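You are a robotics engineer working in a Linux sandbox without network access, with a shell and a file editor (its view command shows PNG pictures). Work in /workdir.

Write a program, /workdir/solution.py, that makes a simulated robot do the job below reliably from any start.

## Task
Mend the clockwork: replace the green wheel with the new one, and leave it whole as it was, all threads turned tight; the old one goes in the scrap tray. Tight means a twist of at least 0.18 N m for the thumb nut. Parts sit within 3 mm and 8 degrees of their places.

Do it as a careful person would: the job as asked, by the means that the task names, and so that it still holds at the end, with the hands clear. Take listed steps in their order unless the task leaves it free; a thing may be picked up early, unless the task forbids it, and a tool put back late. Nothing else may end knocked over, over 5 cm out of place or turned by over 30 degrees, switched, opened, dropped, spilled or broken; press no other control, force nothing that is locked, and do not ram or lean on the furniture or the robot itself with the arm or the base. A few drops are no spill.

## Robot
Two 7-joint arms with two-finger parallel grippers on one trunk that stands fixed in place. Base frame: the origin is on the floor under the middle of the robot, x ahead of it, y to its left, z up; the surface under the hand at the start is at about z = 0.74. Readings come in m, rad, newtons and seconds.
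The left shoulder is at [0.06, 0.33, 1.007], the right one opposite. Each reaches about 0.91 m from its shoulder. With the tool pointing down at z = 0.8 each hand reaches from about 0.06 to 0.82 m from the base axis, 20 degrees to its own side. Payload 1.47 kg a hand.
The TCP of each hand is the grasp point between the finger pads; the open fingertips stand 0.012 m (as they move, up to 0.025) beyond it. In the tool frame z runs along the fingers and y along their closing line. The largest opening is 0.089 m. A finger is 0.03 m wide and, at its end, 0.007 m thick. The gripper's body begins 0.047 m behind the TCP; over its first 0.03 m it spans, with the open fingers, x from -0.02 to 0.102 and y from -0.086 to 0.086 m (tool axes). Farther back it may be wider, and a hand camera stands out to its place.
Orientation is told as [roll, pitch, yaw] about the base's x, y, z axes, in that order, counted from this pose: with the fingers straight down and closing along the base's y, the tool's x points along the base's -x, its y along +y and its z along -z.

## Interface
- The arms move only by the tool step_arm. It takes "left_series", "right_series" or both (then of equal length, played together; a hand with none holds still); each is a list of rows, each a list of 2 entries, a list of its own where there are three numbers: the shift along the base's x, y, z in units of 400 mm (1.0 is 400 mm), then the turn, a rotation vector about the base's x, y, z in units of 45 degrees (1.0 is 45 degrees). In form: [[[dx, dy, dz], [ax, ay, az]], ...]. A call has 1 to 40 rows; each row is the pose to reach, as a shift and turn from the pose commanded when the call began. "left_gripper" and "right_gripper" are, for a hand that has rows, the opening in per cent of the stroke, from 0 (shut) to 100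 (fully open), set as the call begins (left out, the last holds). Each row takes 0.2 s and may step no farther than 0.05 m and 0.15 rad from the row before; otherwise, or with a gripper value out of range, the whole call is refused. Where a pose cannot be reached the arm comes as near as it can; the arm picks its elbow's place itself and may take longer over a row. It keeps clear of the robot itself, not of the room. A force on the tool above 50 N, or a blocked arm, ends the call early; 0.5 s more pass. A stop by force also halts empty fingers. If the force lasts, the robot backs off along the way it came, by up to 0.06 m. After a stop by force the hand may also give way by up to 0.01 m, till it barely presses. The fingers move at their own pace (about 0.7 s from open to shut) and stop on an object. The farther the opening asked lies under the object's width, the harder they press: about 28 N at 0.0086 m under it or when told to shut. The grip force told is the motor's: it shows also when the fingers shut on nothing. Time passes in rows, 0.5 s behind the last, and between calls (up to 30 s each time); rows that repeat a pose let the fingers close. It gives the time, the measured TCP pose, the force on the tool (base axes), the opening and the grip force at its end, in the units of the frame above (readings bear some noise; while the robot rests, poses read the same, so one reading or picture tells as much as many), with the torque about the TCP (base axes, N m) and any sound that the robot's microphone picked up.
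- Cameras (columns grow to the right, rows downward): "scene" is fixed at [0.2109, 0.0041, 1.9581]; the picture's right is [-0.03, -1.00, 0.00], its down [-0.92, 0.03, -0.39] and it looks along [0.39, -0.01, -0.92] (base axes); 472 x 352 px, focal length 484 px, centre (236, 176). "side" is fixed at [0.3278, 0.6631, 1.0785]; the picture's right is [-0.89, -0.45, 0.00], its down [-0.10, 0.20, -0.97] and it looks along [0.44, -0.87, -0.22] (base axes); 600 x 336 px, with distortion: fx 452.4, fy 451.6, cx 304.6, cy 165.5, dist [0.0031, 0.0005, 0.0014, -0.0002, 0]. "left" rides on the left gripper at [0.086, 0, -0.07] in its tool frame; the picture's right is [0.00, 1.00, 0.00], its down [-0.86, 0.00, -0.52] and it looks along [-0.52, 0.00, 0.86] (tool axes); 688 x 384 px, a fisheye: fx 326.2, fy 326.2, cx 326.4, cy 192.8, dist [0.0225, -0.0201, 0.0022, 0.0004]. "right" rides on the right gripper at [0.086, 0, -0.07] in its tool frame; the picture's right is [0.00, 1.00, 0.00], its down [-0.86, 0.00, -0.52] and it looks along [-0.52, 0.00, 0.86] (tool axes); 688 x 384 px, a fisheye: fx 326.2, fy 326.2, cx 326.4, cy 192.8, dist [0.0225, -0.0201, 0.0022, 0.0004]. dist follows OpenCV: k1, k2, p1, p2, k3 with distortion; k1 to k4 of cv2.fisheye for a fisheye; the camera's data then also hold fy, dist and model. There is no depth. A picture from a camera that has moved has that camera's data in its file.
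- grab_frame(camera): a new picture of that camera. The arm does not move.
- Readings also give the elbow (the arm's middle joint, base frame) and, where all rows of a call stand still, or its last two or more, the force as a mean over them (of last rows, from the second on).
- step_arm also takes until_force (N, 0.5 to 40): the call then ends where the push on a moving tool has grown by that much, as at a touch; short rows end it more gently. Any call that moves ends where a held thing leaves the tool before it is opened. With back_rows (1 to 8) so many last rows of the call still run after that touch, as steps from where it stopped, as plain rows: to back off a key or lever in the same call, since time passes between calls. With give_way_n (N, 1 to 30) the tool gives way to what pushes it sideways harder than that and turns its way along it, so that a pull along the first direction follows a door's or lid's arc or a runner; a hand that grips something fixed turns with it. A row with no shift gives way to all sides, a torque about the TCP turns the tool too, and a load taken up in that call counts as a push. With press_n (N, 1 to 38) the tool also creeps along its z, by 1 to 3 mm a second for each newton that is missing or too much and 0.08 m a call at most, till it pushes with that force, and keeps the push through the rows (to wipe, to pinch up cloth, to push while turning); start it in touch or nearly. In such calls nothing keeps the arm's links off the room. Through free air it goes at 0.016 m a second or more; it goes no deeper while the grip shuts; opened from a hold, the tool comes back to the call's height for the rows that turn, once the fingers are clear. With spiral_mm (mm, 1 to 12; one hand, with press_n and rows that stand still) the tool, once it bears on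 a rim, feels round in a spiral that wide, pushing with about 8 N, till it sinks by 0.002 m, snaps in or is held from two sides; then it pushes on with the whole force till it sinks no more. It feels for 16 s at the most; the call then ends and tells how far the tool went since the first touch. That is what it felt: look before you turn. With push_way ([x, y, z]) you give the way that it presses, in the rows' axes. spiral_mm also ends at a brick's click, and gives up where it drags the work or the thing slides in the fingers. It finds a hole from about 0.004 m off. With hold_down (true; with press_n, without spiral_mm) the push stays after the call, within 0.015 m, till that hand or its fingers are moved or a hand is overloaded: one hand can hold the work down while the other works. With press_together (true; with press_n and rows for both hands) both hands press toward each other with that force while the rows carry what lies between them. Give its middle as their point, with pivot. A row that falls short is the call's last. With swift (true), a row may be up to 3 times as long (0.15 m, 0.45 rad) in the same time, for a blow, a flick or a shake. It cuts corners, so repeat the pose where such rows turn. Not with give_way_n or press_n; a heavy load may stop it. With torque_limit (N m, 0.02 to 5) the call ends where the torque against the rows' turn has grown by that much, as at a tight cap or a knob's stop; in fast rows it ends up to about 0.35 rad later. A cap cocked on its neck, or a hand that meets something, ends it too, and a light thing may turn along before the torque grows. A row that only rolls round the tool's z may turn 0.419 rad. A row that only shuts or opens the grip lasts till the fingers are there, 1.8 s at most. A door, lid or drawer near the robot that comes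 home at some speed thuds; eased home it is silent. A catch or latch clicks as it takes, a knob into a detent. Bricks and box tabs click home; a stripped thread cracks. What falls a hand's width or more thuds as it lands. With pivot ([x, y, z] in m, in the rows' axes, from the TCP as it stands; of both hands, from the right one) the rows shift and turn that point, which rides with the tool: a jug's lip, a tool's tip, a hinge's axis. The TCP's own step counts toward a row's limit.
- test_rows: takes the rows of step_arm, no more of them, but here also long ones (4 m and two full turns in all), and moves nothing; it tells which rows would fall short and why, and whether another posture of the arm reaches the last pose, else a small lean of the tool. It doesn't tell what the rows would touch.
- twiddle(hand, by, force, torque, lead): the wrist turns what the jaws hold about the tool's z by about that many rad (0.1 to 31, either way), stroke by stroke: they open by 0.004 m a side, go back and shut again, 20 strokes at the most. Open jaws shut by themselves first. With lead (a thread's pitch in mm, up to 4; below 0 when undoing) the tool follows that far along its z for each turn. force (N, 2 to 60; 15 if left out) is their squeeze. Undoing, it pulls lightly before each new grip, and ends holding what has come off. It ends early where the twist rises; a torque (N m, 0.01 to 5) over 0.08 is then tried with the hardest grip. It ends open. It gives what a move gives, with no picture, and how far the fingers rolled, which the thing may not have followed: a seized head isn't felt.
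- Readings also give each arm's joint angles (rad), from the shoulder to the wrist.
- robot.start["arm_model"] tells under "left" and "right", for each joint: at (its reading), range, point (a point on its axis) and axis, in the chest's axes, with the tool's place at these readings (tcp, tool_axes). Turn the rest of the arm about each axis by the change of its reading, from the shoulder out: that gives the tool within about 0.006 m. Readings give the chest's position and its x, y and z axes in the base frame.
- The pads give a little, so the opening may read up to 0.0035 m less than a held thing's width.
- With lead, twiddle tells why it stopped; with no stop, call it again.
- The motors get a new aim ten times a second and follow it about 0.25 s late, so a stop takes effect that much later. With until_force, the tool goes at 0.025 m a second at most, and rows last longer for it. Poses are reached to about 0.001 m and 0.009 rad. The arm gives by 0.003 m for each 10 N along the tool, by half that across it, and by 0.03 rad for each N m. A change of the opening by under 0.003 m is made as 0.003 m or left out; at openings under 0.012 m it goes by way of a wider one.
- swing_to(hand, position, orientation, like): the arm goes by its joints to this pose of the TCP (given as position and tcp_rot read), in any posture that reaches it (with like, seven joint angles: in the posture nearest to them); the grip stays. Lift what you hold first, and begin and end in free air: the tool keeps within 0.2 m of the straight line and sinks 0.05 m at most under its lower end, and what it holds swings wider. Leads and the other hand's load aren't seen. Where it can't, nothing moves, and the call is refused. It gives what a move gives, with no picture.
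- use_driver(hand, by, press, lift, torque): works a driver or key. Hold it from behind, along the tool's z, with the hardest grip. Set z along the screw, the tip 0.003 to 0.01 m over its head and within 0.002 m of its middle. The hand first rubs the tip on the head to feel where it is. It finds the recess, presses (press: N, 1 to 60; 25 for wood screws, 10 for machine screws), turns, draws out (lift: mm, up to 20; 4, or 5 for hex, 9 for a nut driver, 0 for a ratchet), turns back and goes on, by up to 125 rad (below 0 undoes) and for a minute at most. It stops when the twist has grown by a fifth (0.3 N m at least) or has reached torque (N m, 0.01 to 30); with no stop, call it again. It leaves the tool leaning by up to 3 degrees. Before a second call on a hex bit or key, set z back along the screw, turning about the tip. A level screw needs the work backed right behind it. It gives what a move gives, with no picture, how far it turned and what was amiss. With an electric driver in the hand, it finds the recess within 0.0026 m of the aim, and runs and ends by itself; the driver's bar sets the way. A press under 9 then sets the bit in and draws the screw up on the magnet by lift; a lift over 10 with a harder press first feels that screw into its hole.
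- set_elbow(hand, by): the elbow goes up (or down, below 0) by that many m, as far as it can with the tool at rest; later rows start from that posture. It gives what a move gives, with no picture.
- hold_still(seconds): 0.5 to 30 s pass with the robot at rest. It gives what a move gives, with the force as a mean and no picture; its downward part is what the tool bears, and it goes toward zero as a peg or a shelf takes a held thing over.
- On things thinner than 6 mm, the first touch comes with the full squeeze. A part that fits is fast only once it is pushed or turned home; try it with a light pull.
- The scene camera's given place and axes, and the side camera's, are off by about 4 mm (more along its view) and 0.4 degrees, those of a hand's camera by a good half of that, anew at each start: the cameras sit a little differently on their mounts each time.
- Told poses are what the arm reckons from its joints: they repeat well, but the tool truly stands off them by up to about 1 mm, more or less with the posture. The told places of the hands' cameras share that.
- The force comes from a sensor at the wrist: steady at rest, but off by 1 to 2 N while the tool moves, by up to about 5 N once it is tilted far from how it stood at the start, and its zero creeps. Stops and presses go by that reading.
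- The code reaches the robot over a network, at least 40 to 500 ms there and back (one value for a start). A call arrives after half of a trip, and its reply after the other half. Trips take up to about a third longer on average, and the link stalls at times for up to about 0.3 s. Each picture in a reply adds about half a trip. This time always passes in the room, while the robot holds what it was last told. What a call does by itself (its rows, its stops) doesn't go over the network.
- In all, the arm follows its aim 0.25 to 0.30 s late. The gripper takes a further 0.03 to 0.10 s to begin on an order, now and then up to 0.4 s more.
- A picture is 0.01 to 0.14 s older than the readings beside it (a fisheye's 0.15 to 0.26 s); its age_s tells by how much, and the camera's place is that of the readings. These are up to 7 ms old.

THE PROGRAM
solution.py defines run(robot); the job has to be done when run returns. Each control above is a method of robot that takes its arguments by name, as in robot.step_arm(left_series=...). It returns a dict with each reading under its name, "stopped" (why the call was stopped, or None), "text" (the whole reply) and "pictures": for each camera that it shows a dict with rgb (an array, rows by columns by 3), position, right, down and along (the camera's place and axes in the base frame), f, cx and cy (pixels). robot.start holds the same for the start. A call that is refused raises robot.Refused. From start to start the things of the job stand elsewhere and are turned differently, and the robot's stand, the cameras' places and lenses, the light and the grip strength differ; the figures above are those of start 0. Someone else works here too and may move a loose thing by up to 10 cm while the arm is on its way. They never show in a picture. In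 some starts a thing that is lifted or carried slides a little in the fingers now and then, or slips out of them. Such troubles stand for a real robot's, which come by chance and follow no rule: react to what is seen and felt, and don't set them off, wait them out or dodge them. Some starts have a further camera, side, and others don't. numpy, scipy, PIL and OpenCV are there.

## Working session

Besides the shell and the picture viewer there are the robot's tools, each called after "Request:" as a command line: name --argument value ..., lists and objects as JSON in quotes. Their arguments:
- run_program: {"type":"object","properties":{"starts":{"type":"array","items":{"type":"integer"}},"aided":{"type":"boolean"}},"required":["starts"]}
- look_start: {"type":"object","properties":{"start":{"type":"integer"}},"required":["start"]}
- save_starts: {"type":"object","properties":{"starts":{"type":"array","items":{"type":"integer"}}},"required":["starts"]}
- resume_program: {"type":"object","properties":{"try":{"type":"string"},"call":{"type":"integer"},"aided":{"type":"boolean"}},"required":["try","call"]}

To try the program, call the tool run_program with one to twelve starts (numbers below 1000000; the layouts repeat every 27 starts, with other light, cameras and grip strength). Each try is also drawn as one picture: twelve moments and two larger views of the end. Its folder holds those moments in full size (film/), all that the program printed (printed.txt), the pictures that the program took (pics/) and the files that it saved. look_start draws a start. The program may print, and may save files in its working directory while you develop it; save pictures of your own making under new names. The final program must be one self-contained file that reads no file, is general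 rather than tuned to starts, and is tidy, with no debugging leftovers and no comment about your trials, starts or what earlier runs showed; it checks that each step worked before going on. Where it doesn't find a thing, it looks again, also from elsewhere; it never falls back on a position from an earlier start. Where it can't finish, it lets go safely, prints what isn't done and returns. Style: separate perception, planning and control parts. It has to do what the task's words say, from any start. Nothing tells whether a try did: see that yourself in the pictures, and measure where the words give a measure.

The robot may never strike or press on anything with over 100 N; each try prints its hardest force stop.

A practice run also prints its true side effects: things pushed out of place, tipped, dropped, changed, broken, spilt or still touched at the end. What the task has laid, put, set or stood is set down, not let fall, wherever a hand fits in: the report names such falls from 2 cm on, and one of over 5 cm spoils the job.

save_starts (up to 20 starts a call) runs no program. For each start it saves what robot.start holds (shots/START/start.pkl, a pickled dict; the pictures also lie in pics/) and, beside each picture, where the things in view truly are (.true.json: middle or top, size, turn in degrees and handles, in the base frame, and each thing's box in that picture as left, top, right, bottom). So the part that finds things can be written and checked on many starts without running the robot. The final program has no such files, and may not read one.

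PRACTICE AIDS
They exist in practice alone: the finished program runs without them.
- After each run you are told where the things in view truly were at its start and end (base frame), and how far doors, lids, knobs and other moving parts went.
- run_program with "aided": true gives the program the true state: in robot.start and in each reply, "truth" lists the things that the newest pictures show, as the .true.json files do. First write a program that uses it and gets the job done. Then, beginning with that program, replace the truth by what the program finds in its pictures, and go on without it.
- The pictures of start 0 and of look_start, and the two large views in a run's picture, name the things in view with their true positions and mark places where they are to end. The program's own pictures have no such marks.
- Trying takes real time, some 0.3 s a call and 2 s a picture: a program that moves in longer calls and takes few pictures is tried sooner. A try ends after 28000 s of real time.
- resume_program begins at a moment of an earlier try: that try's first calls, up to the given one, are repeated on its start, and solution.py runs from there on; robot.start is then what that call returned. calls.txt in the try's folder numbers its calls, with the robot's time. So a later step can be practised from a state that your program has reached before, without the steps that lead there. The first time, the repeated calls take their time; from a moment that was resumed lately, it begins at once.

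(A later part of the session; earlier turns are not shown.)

```bash
cd /workdir && cat src/c_solid.py src/d_plan.py
```

```text
class Sight:
    """A view prepared for matching solids: which way its edges run, and which material each pixel looks like."""

    def __init__(self, view, scene):
        self.view, self.scene = view, scene
        light = np.log(cv2.GaussianBlur(view.rgb, (0, 0), 0.8) / (view.wood * view.level) + 0.06).astype(np.float32)
        bluer, greener = light[..., 2] - light[..., :2].mean(2), light[..., 1] - light[..., 0]
        self.materials = np.stack([ramp(-bluer, 0.15, 0.45) * ramp(greener, -0.55, -0.4), ramp(greener, 0.25, 0.5),
                                   ramp(bluer, 0, 0.2) * ramp(greener, 0.45, 0.3), ramp(bluer, 0.5, 0.8)])
        layers = np.dstack([np.log(view.rgb + 0.25 * view.level), 0.7 * np.clip(bluer, -0.6, 0.6)])
        dy, dx = np.gradient(cv2.GaussianBlur(layers, (0, 0), 1.3), axis=(0, 1))
        self.energy = (dx ** 2 + dy ** 2).sum(2)
        self.normals = (((dx + 1j * dy) ** 2).sum(2) / (self.energy + 0.0012)).astype(np.complex64)

    def spots(self, points):
        """Places in the picture as complex numbers."""
        return (self.view.project(points) @ (1, 1j)).astype(np.complex64)

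    def cells(self, spots):
        return (spots.imag + 0.5).astype(np.int32) * self.energy.shape[1] + (spots.real + 0.5).astype(np.int32)

    def on_edge(self, spots, along):
        return -(self.normals.take(self.cells(spots), mode="clip") * (along.conj() / (np.abs(along) + 1e-6)) ** 2).real

    def alike(self, spots, materials):
        return 0.4 * self.materials.take(self.cells(spots) + materials * self.energy.size, mode="clip")

    def patches(self, shape, distance):
        """How much the picture round each pixel is of the part's material, with edges that no known thing explains."""
        busy = self.energy / (self.energy + 0.0012)
        for solid, pose in self.scene.things:
            known = pose.outward(solid.edges(pose.inward(self.view.camera.at)).at)
            for pixel in np.round(self.view.project(known[self.view.shows(known)])).astype(int):
                cv2.circle(busy, pixel.tolist(), 4, 0, -1)
        return cv2.GaussianBlur(self.materials[shape.material] * busy, (0, 0), shape.radius / 2 * self.view.focal[0] / distance)

    def sweep(self, shape, pose, shifts):
        """How well edges and materials agree with the picture, for the pose at each of these small shifts."""
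        eye, middle = self.view.camera.at, pose.outward(shape.middle)
        edges, (core, materials) = shape.solid.edges(pose.inward(eye))[::2], shape.solid.core
        count, spots = len(edges.at), self.spots(pose.outward(np.vstack([edges.at, core])))
        along = self.spots(pose.outward(edges.at + 0.0005 * edges.along)) - spots[:count]
        scales = (np.linalg.norm(middle - eye) / np.linalg.norm(middle + shifts - eye, axis=1)).astype(np.float32)
        spots = self.spots(middle + shifts)[:, None] + scales[:, None] * (spots - self.spots(middle))
        return self.on_edge(spots[:, :count], along).mean(1) + self.alike(spots[:, count:], materials).mean(1)

    def tally(self, shape, pose):
        """A stricter agreement for one pose, over what is in sight only, and the share that is in sight."""
        edges, (core, materials) = shape.solid.edges(pose.inward(self.view.camera.at)), shape.solid.core
        seen, core_seen = self.sees(pose.outward(edges.at)), self.sees(pose.outward(core))
        if not (seen.any() and core_seen.any()):
            return 0.0, 0.0
        edges = edges[seen]
        spots = self.spots(pose.outward(edges.at))
        traced, _, weight = trace_edges(self.view, edges, pose, 3)
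        close = (weight > 0) * np.exp(-(np.abs(traced @ (1, 1j) - spots) / 1.5) ** 2)
        on_edge = close * self.on_edge(spots, self.spots(pose.outward(edges.at + 0.0005 * edges.along)) - spots)
        return on_edge.mean() + 0.5 * self.alike(self.spots(pose.outward(core)), materials)[core_seen].mean(), seen.mean()

    def sees(self, points):
        return self.view.shows(points) & ~self.scene.hides(self.view.camera.at, points)


@dataclass(order=True)
class Sighting:
    score: float = 0.0
    pose: Pose = field(default=None, compare=False)


class Survey:
    """Several views of one spot, in which a part is looked for however it lies."""

    def __init__(self, views, scene, shape):
        self.views, self.scene, self.shape = views, scene, shape
        self.sights = [Sight(view, scene) for view in views]

    def find(self, centre, half):
        best = Sighting()
        for place in islice(self.likely_places(centre, half), self.shape.tries):
            best = max(best, self.find_at(place))
            if best.score > self.shape.telling + 0.1:
                break
        return best if best.pose is None else max(best, self.find_at(best.pose.outward(self.shape.middle)))

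    def find_at(self, place):
        return max(map(self.refine, self.guesses(place)), default=Sighting())

    def refine(self, guess):
        """Fits a pose to the pictures and scores it; less where it lies inside other things or hangs in the air."""
        pose = fit_lying(self.views, self.shape, guess).pose
        agreement, share = np.array([sight.tally(self.shape, pose) for sight in self.sights]).T
        room = self.scene.distance(pose.outward(self.shape.solid.creases.at)).min()
        doubt = 60 * max(-0.0012 - room, 0) + 0.05 * ramp(room, 0.002, 0.005) + 20 * max(room - STAND_TOP - 0.002, 0)
        return Sighting(agreement @ share / (share.sum() + 0.4) - doubt, pose)

    def likely_places(self, centre, half):
        """Where a patch like the part shows in all pictures that can see the place, the clearest first."""
        centre = np.array([*centre[:2], TABLE])
        places = centre + lattice(*[np.arange(-half, half, 0.004)] * 2, np.arange(0.005, 0.1, 0.004))
        room = self.scene.distance(places)
        places = places[(room > 0.003) & (room < self.shape.radius + STAND_TOP + 0.004)]
        total, count = 0, 0
        for sight in self.sights:
            patches = sight.patches(self.shape, np.linalg.norm(sight.view.camera.at - centre))
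            seen = sight.view.shows(places)
            total, count = total + seen * np.log(patches.take(sight.cells(sight.spots(places)), mode="clip") + 0.01), count + seen
        promise = (count >= 2) * np.exp(total / np.maximum(count, 1)) * np.minimum(count, 3) / 3
        while promise.max() > 0.025:
            place = places[promise.argmax()]
            promise[np.abs(places - place).max(1) < 0.009] = 0
            yield place

    def guesses(self, place):
        """The poses with their middle near a place that agree best with the pictures, in different attitudes."""
        shape = self.shape
        shares = [sight.sees(place + 0.8 * shape.radius * directions(20)).mean() for sight in self.sights]
        witnesses = [(sight, share) for sight, share in zip(self.sights, shares) if share > 0.3]
        if len(witnesses) < 2:
            return []
        shifts = lattice(*[np.linspace(-0.0066, 0.0066, 7 if shape.round else 4)] * 3)
        poses = [Pose(place, axes) @ Pose(-shape.middle) for axes in shape.attitudes]
        scores = np.array([sum(share * sight.sweep(shape, pose, shifts) for sight, share in witnesses) for pose in poses])
        found = []
        for k in np.argsort(-scores.max(1)):
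            like = sum(poses[k].axes[:, 2] @ pose.axes[:, 2] > 0.85 for pose in found)
            if len(found) < 6 and like < (1 if shape.round else 2):
                found.append(poses[k].shifted(shifts[scores[k].argmax()]))
        return found


def still_there(view, scene, shape, seen, expected):
    """Whether a pose that was fitted to one view bears out the expected one."""
    agreement, share = Sight(view, scene).tally(shape, seen)
    shift = np.linalg.norm(seen.outward(shape.middle) - expected.outward(shape.middle))
    return share < 0.15 or (agreement > shape.telling - 0.08 and shift < 0.004)


# ======================================================================== planning

CARRY_HEIGHT = TABLE + Clock.nut_top + 0.007
ENOUGH_SLACK = 0.015
FINGER_ROOM = 0.006


@dataclass(eq=False)
class Part:
    """A part of the job: its seat in the clock's frame, where it was last seen, and how things stand with it."""
    name: str
    shape: Shape
    seat: Pose
    pose: Pose = None
    seated: bool = True
    lost: bool = False
    standing: bool = False
    trapped: bool = False
    done: bool = False
    failed_grasps: list = field(default_factory=list)


def list_parts():
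    hub = Clock.plate_top + Wheel.height
    block = Pose.level((0, Bridge.block, Clock.bridge_top - Bridge.plate), np.pi / 2)
    return (Part("left thumb nut", Nut, Pose((0, Clock.stud, Clock.nut_top))),
            Part("right thumb nut", Nut, Pose((0, -Clock.stud, Clock.nut_top))),
            Part("bridge", Bridge, block),
            Part("steel wheel", STEEL_WHEEL, Pose((0, Clock.steel_pin, hub))),
            Part("green wheel", GREEN_WHEEL, Pose((0, Clock.middle_pin, hub))),
            Part("new wheel", BRASS_WHEEL, Pose((0, Clock.middle_pin, hub)), seated=False, lost=True))


def is_on(seat, shape, pose):
    """Whether a part in this pose is over its pin or studs."""
    axis = np.vstack([shape.outline, (0, 0, -shape.height)])
    return gap(seat.outward(axis), pose.outward(axis)).max() < 0.004 and pose.tilt < 0.3 and pose.at[2] - seat.at[2] < shape.travel


def standing_pose(shape, pose):
    """The exact pose of a part that stands upright on a level floor, else None."""
    for floor in (0, Tray.floor, STAND_TOP, Clock.plate_top):
        if pose.tilt < (0.15 if shape.round else 0.06) and abs(pose.at[2] - shape.height - TABLE - floor) < 0.002:
            return pose.upright().at_height(TABLE + floor + shape.height)
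    return None


class Reach:
    """What one arm can reach, from the lengths of its links."""

    def __init__(self, model, chest):
        shoulder, _, _, elbow, wrist, _, _ = np.array(model["point"])
        offset = wrist - model["tcp"]
        tool_z = np.array(model["tool_axes"])[2]
        self.shoulder = shoulder + chest
        self.length = np.linalg.norm(elbow - shoulder) + np.linalg.norm(wrist - elbow)
        self.wrist_back = abs(offset @ tool_z)
        self.wrist_aside = np.linalg.norm(np.cross(offset, tool_z))
        self.sign = np.sign(self.shoulder[1])

    def slack(self, hand):
        """How much farther the arm could stretch with the hand in this pose."""
        x, y, z = hand.inward(self.shoulder).T
        return self.length - np.hypot(np.hypot(x, y) - self.wrist_aside, z - self.wrist_back)

    def slack_over(self, place):
        return self.slack(Pose(place * (1, 1, 0) + (TABLE + 0.15) * UP))

    def outward(self, place):
        return unit((place - self.shoulder) * (1, 1, 0))

    def strain(self, hand):
        """How awkward the hand's turn is for the wrist: from 0 to 1 as a rule, endless past the end of its roll."""
        swing = (self.sign * hand.yaw) % (2 * np.pi)
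        askew = (1 + self.outward(hand.at) @ unit(hand.axes[:, 2] * (1, 1, 0))) / 2
        return 0.03 * abs(swing - np.pi / 2) + askew * (0.5 * hand.tilt + 8 * max(hand.tilt - 0.55, 0)) if 0.25 < swing < 5.6 else np.inf

    def drawn_in(self, hand):
        """The pose, moved toward the shoulder as far as it takes to reach it."""
        while self.slack(hand) < ENOUGH_SLACK and gap(hand.at, self.shoulder) > 0.3:
            hand = hand.shifted(-0.005 * self.outward(hand.at))
        return hand

    def vantage(self, place, height, swing):
        """A pose from which the hand's camera, at that height over the table, looks down on the place."""
        axes = turn(self.sign * swing * UP)
        ahead = 0.086 - 0.33 * height
        return self.drawn_in(Pose([*(place + ahead * axes[:, 0])[:2], TABLE + height - 0.07], axes))


@dataclass(eq=False)
class Grasp:
    """The hand's pose on something of that width; on the way there, the fingers are open by room on each side."""
    hand: Pose
    width: float
    room: float = FINGER_ROOM

    FINGER = np.vstack([lattice(np.linspace(-0.015, 0.015, 9), np.linspace(0, thickness, 3), levels)
                        for thickness, levels in ((0.007, (0, 0.004, 0.008)), (0.015, np.arange(0.012, 0.034, 0.005)),
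                                                  (0.04, (0.036, 0.046, 0.058)))])
    BODY = np.vstack([lattice(np.linspace(-0.02, 0.02, 5), np.linspace(-0.086, 0.086, 17), [0.047]),
                      lattice(np.linspace(-0.102, -0.03, 8), np.linspace(-0.035, 0.035, 8), [0.047])]
                     + [ring(z * UP, 0.05, 24).at for z in np.arange(0.09, 0.22, 0.025)])

    def fingers(self, room, points=FINGER):
        finger = points + (0, self.width / 2 + room, -finger_length(self.width))
        return self.hand.outward(np.vstack([finger, finger * (1, -1, 1)]))

    def corners(self):
        """The points of the gripper that come lowest, however it leans."""
        body = [(x, side * y, 0.043) for x, y in ((0.024, 0.09), (-0.024, 0.09), (-0.106, 0.039)) for side in (1, -1)]
        return np.vstack([self.fingers(0, lattice((-0.015, 0.015), (0, 0.007 + self.room), [0])), self.hand.outward(body)])

    def clearance(self, scene, way):
        """The least distance from the gripper to the things, here and as it backs out along that way."""
        path = np.array([0, 0.01, 0.025, 0.045, 0.07])[:, None, None] * way
        return min(scene.room(self.fingers(self.room) + path).min(), scene.room(self.hand.outward(self.BODY) + path).min() - 0.005)


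def cheapest(options, extra):
    """Of pairs of cost and option, the best once an extra cost is added that is slow to work out. Gives such a pair."""
    best = (np.inf, None)
    for cost, option in sorted(options, key=lambda pair: pair[0]):
        if cost >= best[0]:
            break
        best = min(best, (cost + extra(option), option), key=lambda pair: pair[0])
    return best


def grip_for(shape, pose, yaw):
    """The hand's pose, at that yaw, for the usual grip on an upright part."""
    return Pose.level(pose.at + (finger_length(shape.width) - shape.grip_depth) * UP, yaw)


def facing(shape, pose, yaw):
    """The upright pose of a part; a round one has no yaw of its own and takes the one given."""
    return Pose.level(pose.at, yaw if shape.round else pose.yaw)


def plan_grip(reach, shape, pose, scene):
    """The hand's pose for the usual grip on a standing part, clear of other things; None where there is no room."""
    def cramped(hand):
        room = Grasp(hand, shape.width).clearance(scene, UP)
        return 60 * max(0.015 - room, 0) if room > 0.001 else np.inf

    yaws = np.radians(np.arange(0, 360, 10)) if shape.round else pose.yaw + np.array([0, np.pi])
    hands = [grip_for(shape, pose, yaw) for yaw in yaws]
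    return cheapest([(reach.strain(hand), hand) for hand in hands], cramped)[1]


def leaning_ups(pitches, rolls):
    """The upright as a hand sees it that leans by these angles; a pitch below 0 raises its camera."""
    return np.stack([np.sin(pitches) * np.cos(rolls), np.sin(rolls), np.cos(pitches) * np.cos(rolls)], -1)


def plan_righting(shape, held, grasp):
    """How the hand should lean to set its load down as near to upright as can be: the cost, and the upright in its frame."""
    x, y, z = axis = held.axes[:, 2]
    pitches, rolls = lattice(np.radians(np.arange(-55, 31, 5)), np.radians(np.arange(-24, 25, 8))).T
    ups = leaning_ups(np.r_[np.clip(np.arctan2(x, z), pitches[0], pitches[-1]), pitches],
                      np.r_[np.clip(np.arcsin(np.clip(y, -1, 1)), rolls[0], rolls[-1]), rolls])
    tilt = np.arccos(np.clip(ups @ axis, -1, 1))
    points = np.vstack([held.outward(shape.solid.creases.at[::4]), grasp.hand.inward(grasp.corners())])
    fall = ups @ held.outward(shape.middle) - (ups @ points.T).min(1) - shape.radius
    cost = (sum(ramp(tilt, limit - 0.22, limit - 0.04) for limit in shape.tipping)
            + 0.5 * tilt + 0.25 * np.arccos(ups[:, 2]) + 70 * np.maximum(fall - 0.001, 0))
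    return cost.min(), ups[cost.argmin()]


def grasps_on(shape, pose):
    """All grasps on a part with the hand no more than a little aslant, each with the cost of its being insecure."""
    for middle, way, width in shape.pinches:
        y = pose.axes @ way
        if abs(y[2]) > 0.55:
            continue
        x = unit(np.cross(y, UP))
        for pitch in np.radians(np.arange(-32, 33, 8)):
            axes = np.c_[x, y, np.cross(x, y)] @ turn((0, pitch, 0))
            for aside, depth in product((0, 0.004, -0.004, 0.008, -0.008, 0.012, -0.012), (0.0025, 0.005, 0.008)):
                hand = Pose(pose.outward(middle) - axes @ (aside, 0, depth - finger_length(width)), axes)
                yield 2500 * aside ** 2 + 16000 * (0.008 - depth) ** 2 + 0.5 * abs(y[2]), Grasp(hand, width)


def plan_rescue(reach, part, scene):
    """The cost and the grasp by which a fallen or hemmed-in part is best picked up and brought nearer to standing."""
    shape, pose = part.shape, part.pose

    def risk(grasp):
        if shape.solid.distance(pose.inward(grasp.fingers(0.002))).min() < 0.001:
            return np.inf
        room = min(grasp.clearance(scene, grasp.hand.axes[:, 2]), grasp.corners()[:, 2].min() - TABLE + 0.001)
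        return 250 * max(0.004 - room, 0) if room > 0.0003 else np.inf

    options = []
    for cost, grasp in grasps_on(shape, pose):
        hand = grasp.hand
        if grasp.corners()[:, 2].min() > TABLE + 0.0005 and reach.slack(backed_off(hand)) > 0.005:
            cost += reach.strain(hand) + plan_righting(shape, hand.inverse() @ pose, grasp)[0]
            cost += sum(0.8 for failed in part.failed_grasps
                        if np.linalg.norm(failed.at - hand.at) < 0.012 and angle_between(failed.axes, hand.axes) < 0.45)
            options += [(cost, grasp), (cost + 0.25, Grasp(hand, grasp.width, 0.003))]
    if not options:
        return np.inf, None
    tips = lattice((-0.015, 0, 0.015), (0, 0.007), (0, 0.03))
    free = scene.room(np.array([grasp.fingers(grasp.room, tips) for _, grasp in options])).min(1) > 0
    return cheapest([option for option, is_free in zip(options, free) if is_free], risk)


def backed_off(hand):
    """The pose, drawn back along the fingers until they are above everything on the table."""
    return hand.shifted(hand.axes[:, 2] * max(CARRY_HEIGHT + 0.03 - hand.at[2], 0.04) / hand.axes[2, 2])


def plan_exit(shape, pose, grasp, scene):
    """The way along which a grasped part comes free most easily."""
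    points = np.vstack([pose.outward(shape.solid.creases.at), grasp.fingers(0)])
    steps = np.array([0.006, 0.012, 0.02, 0.03])[:, None, None]
    ways = [UP, grasp.hand.axes[:, 2]] + [unit(out + rise * UP) for rise in (1.5, 0.3) for out in ring(UP, 1, 12).out]
    return max(ways, key=lambda way: min(scene.room(points + steps * way).min(), 0.001) + 0.001 * way[2])


def plan_parking(hold, near, clock, reaches, clutter, scene):
    """The hand's pose for setting its load on bare table in front of the clock: close to a place, in easy reach of these arms."""
    shape, reach = hold.part.shape, reaches[0]
    grasp = Grasp(Pose(), hold.width)
    up = plan_righting(shape, hold.pose, grasp)[1]
    height = -(np.vstack([hold.pose.outward(shape.solid.creases.at), grasp.corners()]) @ up).min()
    spots = clock.outward(lattice(np.arange(-0.17, -0.095, 0.01), np.arange(-0.24, 0.241, 0.015), [0.01]))
    clutter_at, options = clutter.within(shape.radius + 0.018), []
    for yaw in near.yaw + np.radians(np.arange(0, 360, 15)):
        axes = turn(yaw * UP) @ leaning(up).T
        offsets = (Pose(axes=axes) @ hold.pose).outward(shape.outline + shape.middle) * (1, 1, 0)
        places = (spots - offsets.mean(0)) * (1, 1, 0) + (TABLE + height) * UP
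        points = spots[:, None] + offsets - offsets.mean(0)
        slack = np.min([other.slack_over(spots) for other in reaches] + [reach.slack(Pose(places + 0.1 * UP, axes))], axis=0)
        cost = (gap(spots, near.at) + 10 * np.maximum(clutter_at(points).max(0) - 0.035, 0) + 30 * np.maximum(0.03 - slack, 0)
                + 20 * np.maximum(0.04 + shape.radius - scene.room(points).min(1), 0) + 0.01 * abs(wrap(yaw - near.yaw))
                + 3 * np.maximum(-0.15 - clock.inward(points)[..., 0].min(1), 0))
        for k in np.argsort(cost)[:40]:
            hand = Pose(places[k], axes)
            options.append((cost[k] + 0.3 * reach.strain(hand), hand))
    return cheapest(options, lambda hand: 60 * max(0.012 - min(Grasp(hand, hold.width).clearance(scene, way)
                                                                for way in (UP, hand.axes[:, 2])), 0))[1]


def plan_scrapping(reach, tray, shape, yaw):
    """The old wheel's pose in the tray; at the end of the arm's reach, on the near side and leaning a little."""
    outward = reach.outward(tray.at)
    for inset, lean in ((0, 0), (0.012, 0), (0.012, 0.07), (0.012, 0.14), (0.018, 0.22), (0.022, 0.32)):
        foot = Pose(tray.at + Tray.floor * UP - inset * outward, turn(lean * np.cross(outward, UP)))
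        pose = foot @ Pose.level((0, 0, shape.height), yaw)
        if reach.slack(pose.shifted(0.06 * UP)) > ENOUGH_SLACK:
            break
    return pose


def search_pattern(step):
    """Level offsets to try a part at: the aim itself twice, then a ring round it."""
    return np.vstack([np.zeros((2, 3)), ring((0, 0, 0), step, 6).at[[0, 3, 1, 4, 2, 5]]])
```

```bash
cd /workdir && cat src/e_control.py src/f_job.py
```

```text
# ======================================================================== control

class Mishap(Exception):
    """A step did not go as planned; it may be tried again."""


class Link:
    """The robot, with its latest readings."""

    def __init__(self, robot):
        self.robot = robot
        self.readings = robot.start

    def call(self, control, **arguments):
        """Runs a control and gives the reason why it stopped early, if it did."""
        try:
            self.readings = getattr(self.robot, control)(**arguments)
        except self.robot.Refused as refusal:
            raise Mishap(f"{control} was refused: {refusal}") from refusal
        return self.readings["stopped"]

    def picture(self, camera):
        return self.robot.grab_frame(camera=camera)["pictures"][camera]


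class Hand:
    """One arm with its gripper and camera. The hand's frame has z up the fingers and y along their closing line."""
    STROKE, ROLL_LIMIT = 0.089, 2.72
    EASY_POSTURE = [0.8, -0.25, -0.35, 2.1, -0.08, 1.3, -2.4]

    def __init__(self, link, side):
        self.link, self.side = link, side
        self.reach = Reach(link.readings["arm_model"][side], np.array(link.readings["chest position"]))
        self.sign = self.reach.sign
        self.rest_pose = Pose.level((0.36, self.sign * 0.36, TABLE + 0.28), self.sign * 0.6)
        self.mount = np.zeros(6)
        self.clock = None
        self.load = None
        self.held = None

    def read(self, name):
        return self.link.readings[f"{self.side}_{name}"]

    @property
    def pose(self):
        return Pose(self.read("position"), Rotation.from_euler("xyz", self.read("tcp_rot")).as_matrix())

    def look(self):
        return View(self.link.picture(self.side), self.pose, self.read("opening")).mounted(self.mount)

    def glide(self, shift=(0, 0, 0), rotvec=(0, 0, 0), stride=0.04, sweep=0.14, rest=0, opening=None, **options):
        """A straight shift and turn from the commanded pose. Gives the reason why it stopped early, if it did."""
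        count = int(np.clip(np.ceil(max(np.linalg.norm(shift) / stride, np.linalg.norm(rotvec) / sweep)), 1, 40 - rest))
        whole = np.array([np.divide(shift, 0.4), np.divide(rotvec, np.pi / 4)])
        options[f"{self.side}_series"] = [(whole * min(k / count, 1)).tolist() for k in range(1, count + rest + 1)]
        if opening is not None:
            options[f"{self.side}_gripper"] = min(100 * opening / self.STROKE, 100)
        stopped = self.link.call("step_arm", **options)
        if self.load is not None and not self.holds(self.load.shape):
            part, self.load = self.load, None
            part.pose = Pose.level(self.pose.at)
            raise Mishap(f"the {part.name} slipped out of the fingers")
        return stopped

    def mean_force(self):
        self.glide(rest=2)
        return np.array(self.read("mean force"))

    def holds(self, shape):
        return abs(self.read("opening") - shape.width) < 0.003

    def roll(self, angle, rise=0.0, **options):
        """Turns the hand about the upright, counter-clockwise seen from above."""
        return self.glide(rise * UP, angle * UP, sweep=0.4, **options)

    def room_to_roll(self, way):
        """How far the wrist can still roll that way (1 or -1), as a signed angle."""
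        return way * self.ROLL_LIMIT - self.sign * self.read("joint angles")[6]

    def swing_toward(self, yaw):
        """The roll that brings the hand to a yaw without passing the end of the wrist's range."""
        joint = self.read("joint angles")[6]
        now = joint + 2.95 + wrap(self.sign * self.pose.yaw - joint - 2.95)
        return self.sign * ((self.sign * yaw + 0.3) % (2 * np.pi) - 0.3 - now)

    def move(self, target, **options):
        """Goes straight to a pose through free air."""
        angle = self.swing_toward(target.yaw)
        stopped = self.roll(angle) if abs(angle) > 1.2 else None
        here = self.pose
        stopped = stopped or self.glide(target.at - here.at, Rotation.from_matrix(target.axes @ here.axes.T).as_rotvec(), **options)
        if stopped or np.linalg.norm(self.pose.at - target.at) > 0.01:
            raise Mishap(f"the {self.side} hand did not get to its goal ({stopped or 'out of reach'})")

    def carrying_height(self):
        """The lowest height of the TCP at which the fingers and their load pass over the clock."""
        return CARRY_HEIGHT + (finger_length(0) + 0.005 if self.load is None else self.load.shape.height - self.held.at[2])

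    def travel(self, target, **options):
        """Goes up, across above everything on the table, and down to a pose."""
        z = self.carrying_height()
        if gap(self.pose.at, target.at) > 0.015 or abs(self.swing_toward(target.yaw)) > 0.2:
            if self.pose.at[2] < z - 0.002:
                self.move(self.reach.drawn_in(self.pose.at_height(z)), stride=0.025)
            if target.at[2] < z - 0.002:
                self.move(self.reach.drawn_in(target.at_height(z)))
        self.move(target, stride=0.03, rest=2, **options)

    def settle(self, target):
        """Corrects the last fraction of a millimetre."""
        for gain in (1.0, 0.8, 0.7, 0.6):
            here = self.pose
            shift, rotvec = target.at - here.at, Rotation.from_matrix(target.axes @ here.axes.T).as_rotvec()
            if gap(target.at, here.at) < 0.0003 and abs(shift[2]) < 0.0007 and np.linalg.norm(rotvec) < 0.004:
                return
            self.glide(gain * shift, gain * rotvec, stride=0.01)

    def feel_to(self, z, force, stride=0.004):
        """Goes straight up or down to a height; says whether it met something on the way."""
        return bool(self.glide((z - self.pose.at[2]) * UP, stride=stride, until_force=force))

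    def open_for(self, shape):
        self.load = None
        self.glide(opening=shape.width + FINGER_ROOM * 0.75)

    def shut_on(self, part):
        self.glide(opening=0)
        if not self.holds(part.shape):
            self.glide(opening=max(self.read("opening"), part.shape.width) + FINGER_ROOM / 2)
            raise Mishap(f"the fingers did not close on the {part.name}")

    def twist_tight(self, torque):
        """Turns a nut on with the hardest grip; says whether the twist reached the torque. Ends open."""
        stopped = self.link.call("twiddle", hand=self.side, by=9.0, force=60, torque=torque, lead=1000 * Nut.pitch)
        return "rose to the torque" in (stopped or "")

    def unwind(self):
        """Brings the arm to its resting place in an easy posture."""
        try:
            self.link.call("swing_to", hand=self.side, position=self.rest_pose.at.tolist(),
                           orientation=[0.0, 0.0, float(self.rest_pose.yaw)], like=self.EASY_POSTURE)
        except Mishap:
            self.retire()

    def retire(self):
        if np.linalg.norm(self.pose.at - self.rest_pose.at) > 0.02:
            self.travel(self.rest_pose)


# ======================================================================== the job

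class Job:
    """Takes the clock apart down to the green wheel and builds it up again, checking every step."""
    TIGHT = 0.3
    PLACES_TO_SEARCH = ((-0.08, 0.17), (-0.12, -0.08), (0.03, 0.3), (-0.12, 0.34), (0.03, -0.22), (0.0, 0.0), (0.12, 0.15))

    def __init__(self, robot):
        self.link = Link(robot)
        self.hands = [Hand(self.link, side) for side in ("left", "right")]
        self.parts = list_parts()
        self.clock = None
        self.tray = None
        self.clutter = None

    def steps(self):
        left_nut, right_nut, bridge, steel, green, new = self.parts
        steps = [("find the clock", self.prepare, ()), ("find the new wheel", self.search, (new,))]
        steps += [(f"take off the {part.name}", self.lay_aside, (part,)) for part in (left_nut, right_nut, bridge, steel)]
        steps += [("put the green wheel in the scrap tray", self.scrap, (green,))]
        steps += [(f"fit the {part.name}", self.install, (part,)) for part in (new, steel, bridge, left_nut, right_nut)]
        return steps + [("see that the green wheel is still in the scrap tray", self.scrap, (green,))]

    def run(self):
        steps = self.steps()
        while steps and self.attempt(*steps[0]):
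            steps.pop(0)
        for hand in self.hands:
            self.attempt(f"clear the {hand.side} hand", hand.retire, ())
        print("Not done: " + "; ".join(step[0] for step in steps) + "." if steps else "The clockwork is mended.")

    def attempt(self, label, step, arguments):
        for _ in range(4):
            try:
                step(*arguments)
                return True
            except Mishap as mishap:
                print(f"Could not {label} yet: {mishap}.")
                self.recover()
        return False

    def recover(self):
        """Empties the hands safely and lifts them clear."""
        for hand in self.hands:
            for action in (self.unload, self.lift_clear):
                try:
                    action(hand)
                except Mishap as mishap:
                    print(f"While making safe: {mishap}.")

    def unload(self, hand):
        part = hand.load
        if part is None:
            return
        if part.seated:
            hand.open_for(part.shape)
        else:
            self.lift_clear(hand)
            self.park(hand, [hand])

    def lift_clear(self, hand):
        z = CARRY_HEIGHT + 0.055
        if hand.load is None and hand.read("gripper_force") > 5 and hand.read("opening") > 0.003:
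            hand.glide(opening=hand.read("opening") + FINGER_ROOM / 2)
        if hand.pose.at[2] < z - 0.005:
            hand.feel_to(z, 10)

    # ---------------------------------------------------------------- choosing hands

    def use(self, hand):
        for other in self.hands:
            if other is not hand:
                other.retire()
        return hand

    def nearest_hand(self, place):
        return max(self.hands, key=lambda hand: hand.reach.slack_over(place))

    def hand_for(self, source, goal):
        """A hand that reaches both places, or else the one nearest to the goal."""
        def slack(hand):
            return min(hand.reach.slack_over(place) for place in (source, goal))
        hand = max(self.hands, key=slack)
        return hand if slack(hand) > ENOUGH_SLACK else self.nearest_hand(goal)

    def others(self, part):
        return obstacles(self.clock, [other for other in self.parts if other is not part])

    # ---------------------------------------------------------------- looking

    def prepare(self):
        for hand in self.hands:
            hand.unwind()
        self.clock = self.spot_clock()
        near, far = sorted(self.hands, key=lambda hand: -hand.reach.slack_over(self.clock.at))
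        views = self.circle_clock(near)
        rough = find_clock(views[0], self.clock.at, 0.04, self.clock.yaw + np.radians(np.arange(-9, 9.1, 1.5)), 0.002)
        self.clock = self.measure_clock(near, views, rough or self.clock, 0.004)
        self.measure_clock(far, self.circle_clock(far), self.clock, 0.001)

    def spot_clock(self):
        def views():
            yield View(self.link.picture("scene"))
            for hand in self.hands:
                self.use(hand).travel(hand.reach.vantage(np.array([0.6, hand.sign * 0.1, TABLE]), 0.36, 0.4))
                yield hand.look()

        for view in views():
            clock = find_clock(view, (0.6, 0), 0.4, np.radians(np.arange(-180, 180, 6)), 0.004)
            if clock is not None:
                return clock
        raise Mishap("the clock is not in sight")

    def circle_clock(self, hand):
        """Views of the whole clock at four turns of the wrist."""
        hand.mount, views = np.zeros(6), []
        for swing in (0.4, 1.9, 3.4, 4.9):
            post = hand.reach.drawn_in(Pose.level(self.clock.at + 0.16 * UP, hand.sign * swing))
            self.use(hand).travel(post, opening=Hand.STROKE)
            views.append(hand.look())
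        return views

    def measure_clock(self, hand, views, rough, doubt):
        """Finds where the clock stands for this hand, and how the hand's camera is mounted."""
        fit = calibrate(views, rough, doubt)
        if fit.support < 0.55:
            raise Mishap("the clock's edges do not match")
        hand.mount, hand.clock = fit.mount, fit.pose
        return fit.pose

    def seat_in(self, view, hand, part):
        """The part's seat as this view shows it; for a round part, turned so that the fingers close across the bridge."""
        fit = fit_clock(view, hand.clock)
        if fit.support < 0.45:
            raise Mishap("the clock is not where it was")
        return self.seat_of(hand, part, fit.pose)

    def seat_of(self, hand, part, clock=None):
        clock = clock or hand.clock
        seat = clock @ part.seat
        return facing(part.shape, seat, clock.yaw + hand.sign * np.pi / 2)

    def overviews(self, first):
        """Views from high over a place, then over the rest of the work area, then all again from another side."""
        places = [self.clock.outward((x, y, 0)) for x, y in self.PLACES_TO_SEARCH]
        for swing in (0.5, 2.0):
            for place in ([] if first is None else [first.at]) + places:
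                hand = self.use(self.nearest_hand(place))
                hand.travel(hand.reach.vantage(place, 0.3, swing), opening=Hand.STROKE)
                yield hand.look(), place

    def recognise(self, view, part, centre, half):
        """The loose part's pose in this view, or None."""
        floors = [TABLE, TABLE + STAND_TOP, TABLE + Clock.plate_top]
        found = (find_round if part.shape.round else find_bridge)(view, part.shape, centre, half, floors)
        twins = [other.pose.at for other in self.parts if other is not part and other.shape is part.shape and not other.seated]
        found = [pose for pose in found if all(gap(pose.at, twin) > 0.012 for twin in twins)]
        return min(found, key=lambda pose: gap(pose.at, centre), default=None)

    def search(self, part):
        for view, place in self.overviews(part.pose):
            pose = self.recognise(view, part, place, 0.2)
            if pose is not None:
                part.pose = pose
                return
        raise Mishap(f"the {part.name} is not in sight")

    def search_tray(self):
        """Finds the tray and gives the view that shows it."""
        first = self.tray or find_tray(View(self.link.picture("scene")), self.clock.at, 0.35)
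        for view, place in self.overviews(first):
            tray = find_tray(view, place, 0.2)
            if tray is not None:
                self.tray = tray
                return view
        raise Mishap("the scrap tray is not in sight")

    def survey_table(self, hand):
        centre = self.clock.outward((-0.14, 0, 0))
        self.use(hand).travel(hand.reach.vantage(centre, 0.32, 0.25), opening=Hand.STROKE)
        self.clutter = Clutter(hand.look(), centre)

    def parking_for(self, part, near, hands):
        return plan_parking(part.shape, near, self.clock, [hand.reach for hand in hands], self.clutter, self.others(part))

    def check_load(self, hand):
        """Measures how the part sits in the fingers, and gives the view."""
        view = hand.look()
        fit = fit_held(view, hand.load.shape, hand.pose @ hand.gripped)
        if fit.support > 0.45:
            hand.held = hand.pose.inverse() @ fit.pose
        return view

    # ---------------------------------------------------------------- taking and setting down

    def close_on(self, hand, part, pose, yaw):
        """Comes down round a part from above it and grips it."""
        grip = grip_for(part.shape, pose, yaw)
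        hand.settle(grip.at_height(hand.pose.at[2]))
        if hand.feel_to(grip.at[2], 4) and hand.pose.at[2] > grip.at[2] + 0.0015:
            raise Mishap(f"the fingers met something over the {part.name}")
        hand.settle(grip)
        hand.shut_on(part)
        hand.held = hand.gripped = grip.inverse() @ facing(part.shape, pose, yaw)

    def take_loose(self, hand, part):
        """Picks a part up from where it stands; says no where it turns out to lie beyond this hand."""
        for _ in range(4):
            expected = part.pose
            if hand.reach.slack_over(expected.at) < ENOUGH_SLACK and hand is not self.nearest_hand(expected.at):
                return False
            grip = plan_grip(hand.reach, part.shape, expected, self.others(part))
            self.use(hand).travel(hand.reach.drawn_in(grip.shifted(0.06 * UP)), opening=part.shape.width + FINGER_ROOM)
            part.pose = self.recognise(hand.look(), part, expected.at, 0.12)
            if part.pose is None:
                part.pose = expected
                self.search(part)
                continue
            turned = 0 if part.shape.round else wrap(part.pose.yaw - expected.yaw)
            if np.linalg.norm(part.pose.at - expected.at) < 0.008 and abs(turned) < 0.1:
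                self.close_on(hand, part, part.pose, grip.yaw + turned)
                hand.load = part
                hand.feel_to(hand.pose.at[2] + 0.03, 10)
                return True
        raise Mishap(f"the {part.name} is never where it was seen")

    def take_off(self, hand, part):
        """Takes a part off its seat in the clock."""
        shape, yaw = part.shape, hand.clock.yaw + hand.sign * np.pi / 2
        above = grip_for(shape, self.seat_of(hand, part), yaw).shifted(0.05 * UP)
        self.use(hand).travel(above, opening=shape.width + FINGER_ROOM * 0.75)
        view = hand.look()
        seat = self.seat_in(view, hand, part)
        rise = rise_on_pin(view, shape, seat) or 0.0
        part.pose = seat.shifted(rise * UP if rise > 0.002 else 0)
        try:
            self.close_on(hand, part, part.pose, yaw)
        except Mishap:
            part.seated = hand.read("opening") > shape.width + FINGER_ROOM * 0.6
            raise
        if shape is Nut:
            self.unscrew(hand, part, part.pose.at[2] - seat.at[2])
        hand.load = part
        if hand.feel_to(seat.at[2] - hand.held.at[2] + shape.travel + 0.007, 10):
            raise Mishap(f"the {part.name} is caught")
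        part.seated = False

    def set_down(self, hand, pose):
        """Stands the load on the table or in the tray, lets go, and sees that it stands."""
        part = hand.load
        if part.shape.round and pose.tilt < 0.01:
            pose = Pose.level(pose.at, plan_grip(hand.reach, part.shape, pose, self.others(part)).yaw)
        goal = pose @ hand.held.inverse()
        hand.travel(hand.reach.drawn_in(goal.at_height(max(hand.carrying_height(), goal.at[2] + 0.02))))
        self.check_load(hand)
        goal = pose @ hand.held.inverse()
        hand.move(goal.at_height(goal.at[2] + 0.045))
        landed = hand.feel_to(goal.at[2] + 0.006, 3) or hand.feel_to(goal.at[2] - 0.005, 2, stride=0.0015)
        if not landed or hand.pose.at[2] > goal.at[2] + 0.005:
            self.clutter.forbid(pose.at)
            raise Mishap(f"the {part.name} found no footing")
        part.pose = facing(part.shape, (hand.pose @ hand.held).at_height(pose.at[2]), 0)
        hand.open_for(part.shape)
        hand.move(hand.reach.drawn_in(hand.pose.shifted(0.06 * UP)), stride=0.015, rest=2)
        return hand.look()

    def park(self, hand, hands):
        """Stands the load on a free spot that all of these hands reach."""
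        part = hand.load
        view = self.set_down(hand, self.parking_for(part, hand.pose.at, hands))
        seen = self.recognise(view, part, part.pose.at, 0.06)
        if seen is None:
            raise Mishap(f"the {part.name} does not stand where it was set down")
        part.pose = seen

    def fetch(self, part, goal):
        """Gets a part into a hand that reaches the goal, by way of the table where no hand reaches both."""
        for _ in range(3):
            source = (self.clock @ part.seat).at if part.seated else part.pose.at
            hand = self.hand_for(source, goal)
            nearest = self.nearest_hand(source)
            first = hand if hand.reach.slack_over(source) > ENOUGH_SLACK else nearest
            if first is not hand:
                self.survey_table(first)
            if part.seated:
                self.take_off(first, part)
            elif not self.take_loose(first, part):
                continue
            if first is hand:
                return hand
            self.park(first, self.hands)
        raise Mishap(f"the {part.name} stays out of reach")

    # ---------------------------------------------------------------- the steps

    def lay_aside(self, part):
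        if not part.seated:
            self.search(part)
            if part.pose.at[2] < TABLE + part.shape.height + 0.005:
                return
        source = (self.clock @ part.seat).at if part.seated else part.pose.at
        self.survey_table(self.nearest_hand(source))
        hand = self.fetch(part, source)
        self.park(hand, [hand])

    def scrap(self, part):
        view = self.search_tray()
        if not part.seated and green_in(view, self.tray):
            return
        hand = self.fetch(part, self.tray.at)
        yaw = hand.sign * np.pi / 2
        for _ in range(3):
            expected, pose = self.tray, plan_scrapping(hand.reach, self.tray, part.shape, yaw)
            hand.travel(hand.reach.drawn_in(Pose.level(pose.at, yaw).at_height(hand.carrying_height())))
            self.tray = find_tray(hand.look(), expected.at, 0.12)
            if self.tray is None:
                raise Mishap("the scrap tray is not where it was")
            if gap(self.tray.at, expected.at) < 0.015:
                break
        view = self.set_down(hand, plan_scrapping(hand.reach, self.tray, part.shape, yaw))
        if not green_in(view, self.tray):
            raise Mishap("the green wheel does not show in the tray")

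    def install(self, part):
        if not part.seated:
            hand = self.fetch(part, (self.clock @ part.seat).at)
            self.thread_on(hand, part)
        else:
            hand = self.use(self.nearest_hand((self.clock @ part.seat).at))
        if part.shape is Nut:
            self.screw_down(hand, part)
        self.check_seated(hand, part)

    def check_seated(self, hand, part):
        seat = self.seat_of(hand, part)
        hand.travel(grip_for(part.shape, seat, hand.clock.yaw + hand.sign * np.pi / 2).shifted(0.05 * UP))
        view = hand.look()
        rise = rise_on_pin(view, part.shape, self.seat_in(view, hand, part))
        if rise is None or rise > 0.002:
            self.take_off(hand, part)
            raise Mishap(f"the {part.name} is not down on its seat")

    def thread_on(self, hand, part):
        """Lowers the load over its pin or studs as far as it goes, and lets go."""
        shape = part.shape
        entry = shape.travel * UP
        goal = self.seat_of(hand, part) @ hand.held.inverse()
        hand.travel(goal.shifted(entry + 0.007 * UP))
        for offset in search_pattern(0.0009):
            view = self.check_load(hand)
            if (hand.held.tilt > 0.12):
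                raise Mishap(f"the {part.name} has tipped in the fingers")
            goal = (self.seat_in(view, hand, part) @ hand.held.inverse()).shifted(offset)
            hand.settle(goal.shifted(entry + 0.0025 * UP))
            top = goal.at[2] + shape.travel
            hand.feel_to(top - 0.0035, 2, stride=0.001)
            if hand.pose.at[2] < top - 0.002:
                break
            hand.glide((top + 0.003 - hand.pose.at[2]) * UP, rest=2)
        else:
            raise Mishap(f"the {part.name} does not go over its pin")
        part.seated = True
        if shape is Nut:
            hand.load = None
            hand.feel_to(goal.at[2] + Nut.thread - 0.002, 2, stride=0.001)
            return
        self.ease_home(hand, goal, 0.08 if shape.round else 0.004)
        hand.open_for(shape)
        hand.feel_to(hand.pose.at[2] + 0.02, 5)

    def ease_home(self, hand, goal, play):
        """Slides a threaded part down, working it to and fro where teeth or pins hold it up."""
        nudges = ring((0, 0, 0), 0.0006, 6, ANY_CHANGE).at[[0, 3, 1, 4, 2, 5]]
        for k, nudge in enumerate(nudges):
            if hand.pose.at[2] < goal.at[2] + 0.007 or not hand.feel_to(goal.at[2] + 0.006, 3, stride=0.003):
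                hand.feel_to(goal.at[2] - 0.003, 3, stride=0.001)
            if hand.pose.at[2] < goal.at[2] + 0.0018:
                return
            hand.settle(goal.nudged([*nudge, 0, 0, play * (-1) ** k]).at_height(hand.pose.at[2] + 0.0015))

    def regrip_wound_back(self, hand, part, way):
        """Lets go of a nut, rolls the wrist back against the way of turning, and grips again."""
        hand.open_for(part.shape)
        hand.roll(hand.room_to_roll(-way))
        hand.shut_on(part)

    def unscrew(self, hand, part, risen):
        while risen < Nut.thread + 0.003:
            angle = hand.room_to_roll(1)
            lead = Nut.pitch * angle / (2 * np.pi)
            hand.roll(angle, lead)
            risen += lead
            if risen > Nut.thread - 0.0005:
                before = hand.mean_force()
                hand.glide(0.0015 * UP)
                if before[2] - hand.mean_force()[2] < 1.8:
                    return
                hand.glide(-0.0015 * UP)
            self.regrip_wound_back(hand, part, 1)
        raise Mishap(f"the {part.name} does not come off")

    def screw_down(self, hand, part):
        """Runs a nut down its thread and tightens it."""
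        seat = self.seat_of(hand, part)
        lowest = grip_for(Nut, seat, 0).at[2] - 0.002
        if not hand.holds(Nut):
            yaw = hand.clock.yaw + hand.sign * np.pi / 2
            hand.travel(grip_for(Nut, seat, yaw).shifted(0.05 * UP), opening=Nut.width + FINGER_ROOM * 0.75)
            view = hand.look()
            seat = self.seat_in(view, hand, part)
            self.close_on(hand, part, seat.shifted((rise_on_pin(view, Nut, seat) or 0.0) * UP), yaw)
        for _ in range(10):
            angle = hand.room_to_roll(-1)
            if hand.roll(angle, Nut.pitch * angle / (2 * np.pi), torque_limit=0.1) or hand.pose.at[2] < lowest:
                break
            self.regrip_wound_back(hand, part, -1)
        hand.open_for(Nut)
        hand.roll(hand.swing_toward(hand.sign * np.pi))
        if not any(hand.twist_tight(self.TIGHT) for _ in range(3)):
            raise Mishap(f"the {part.name} does not get tight")
        hand.feel_to(hand.pose.at[2] + 0.02, 5)


def run(robot):
    Job(robot).run()
```

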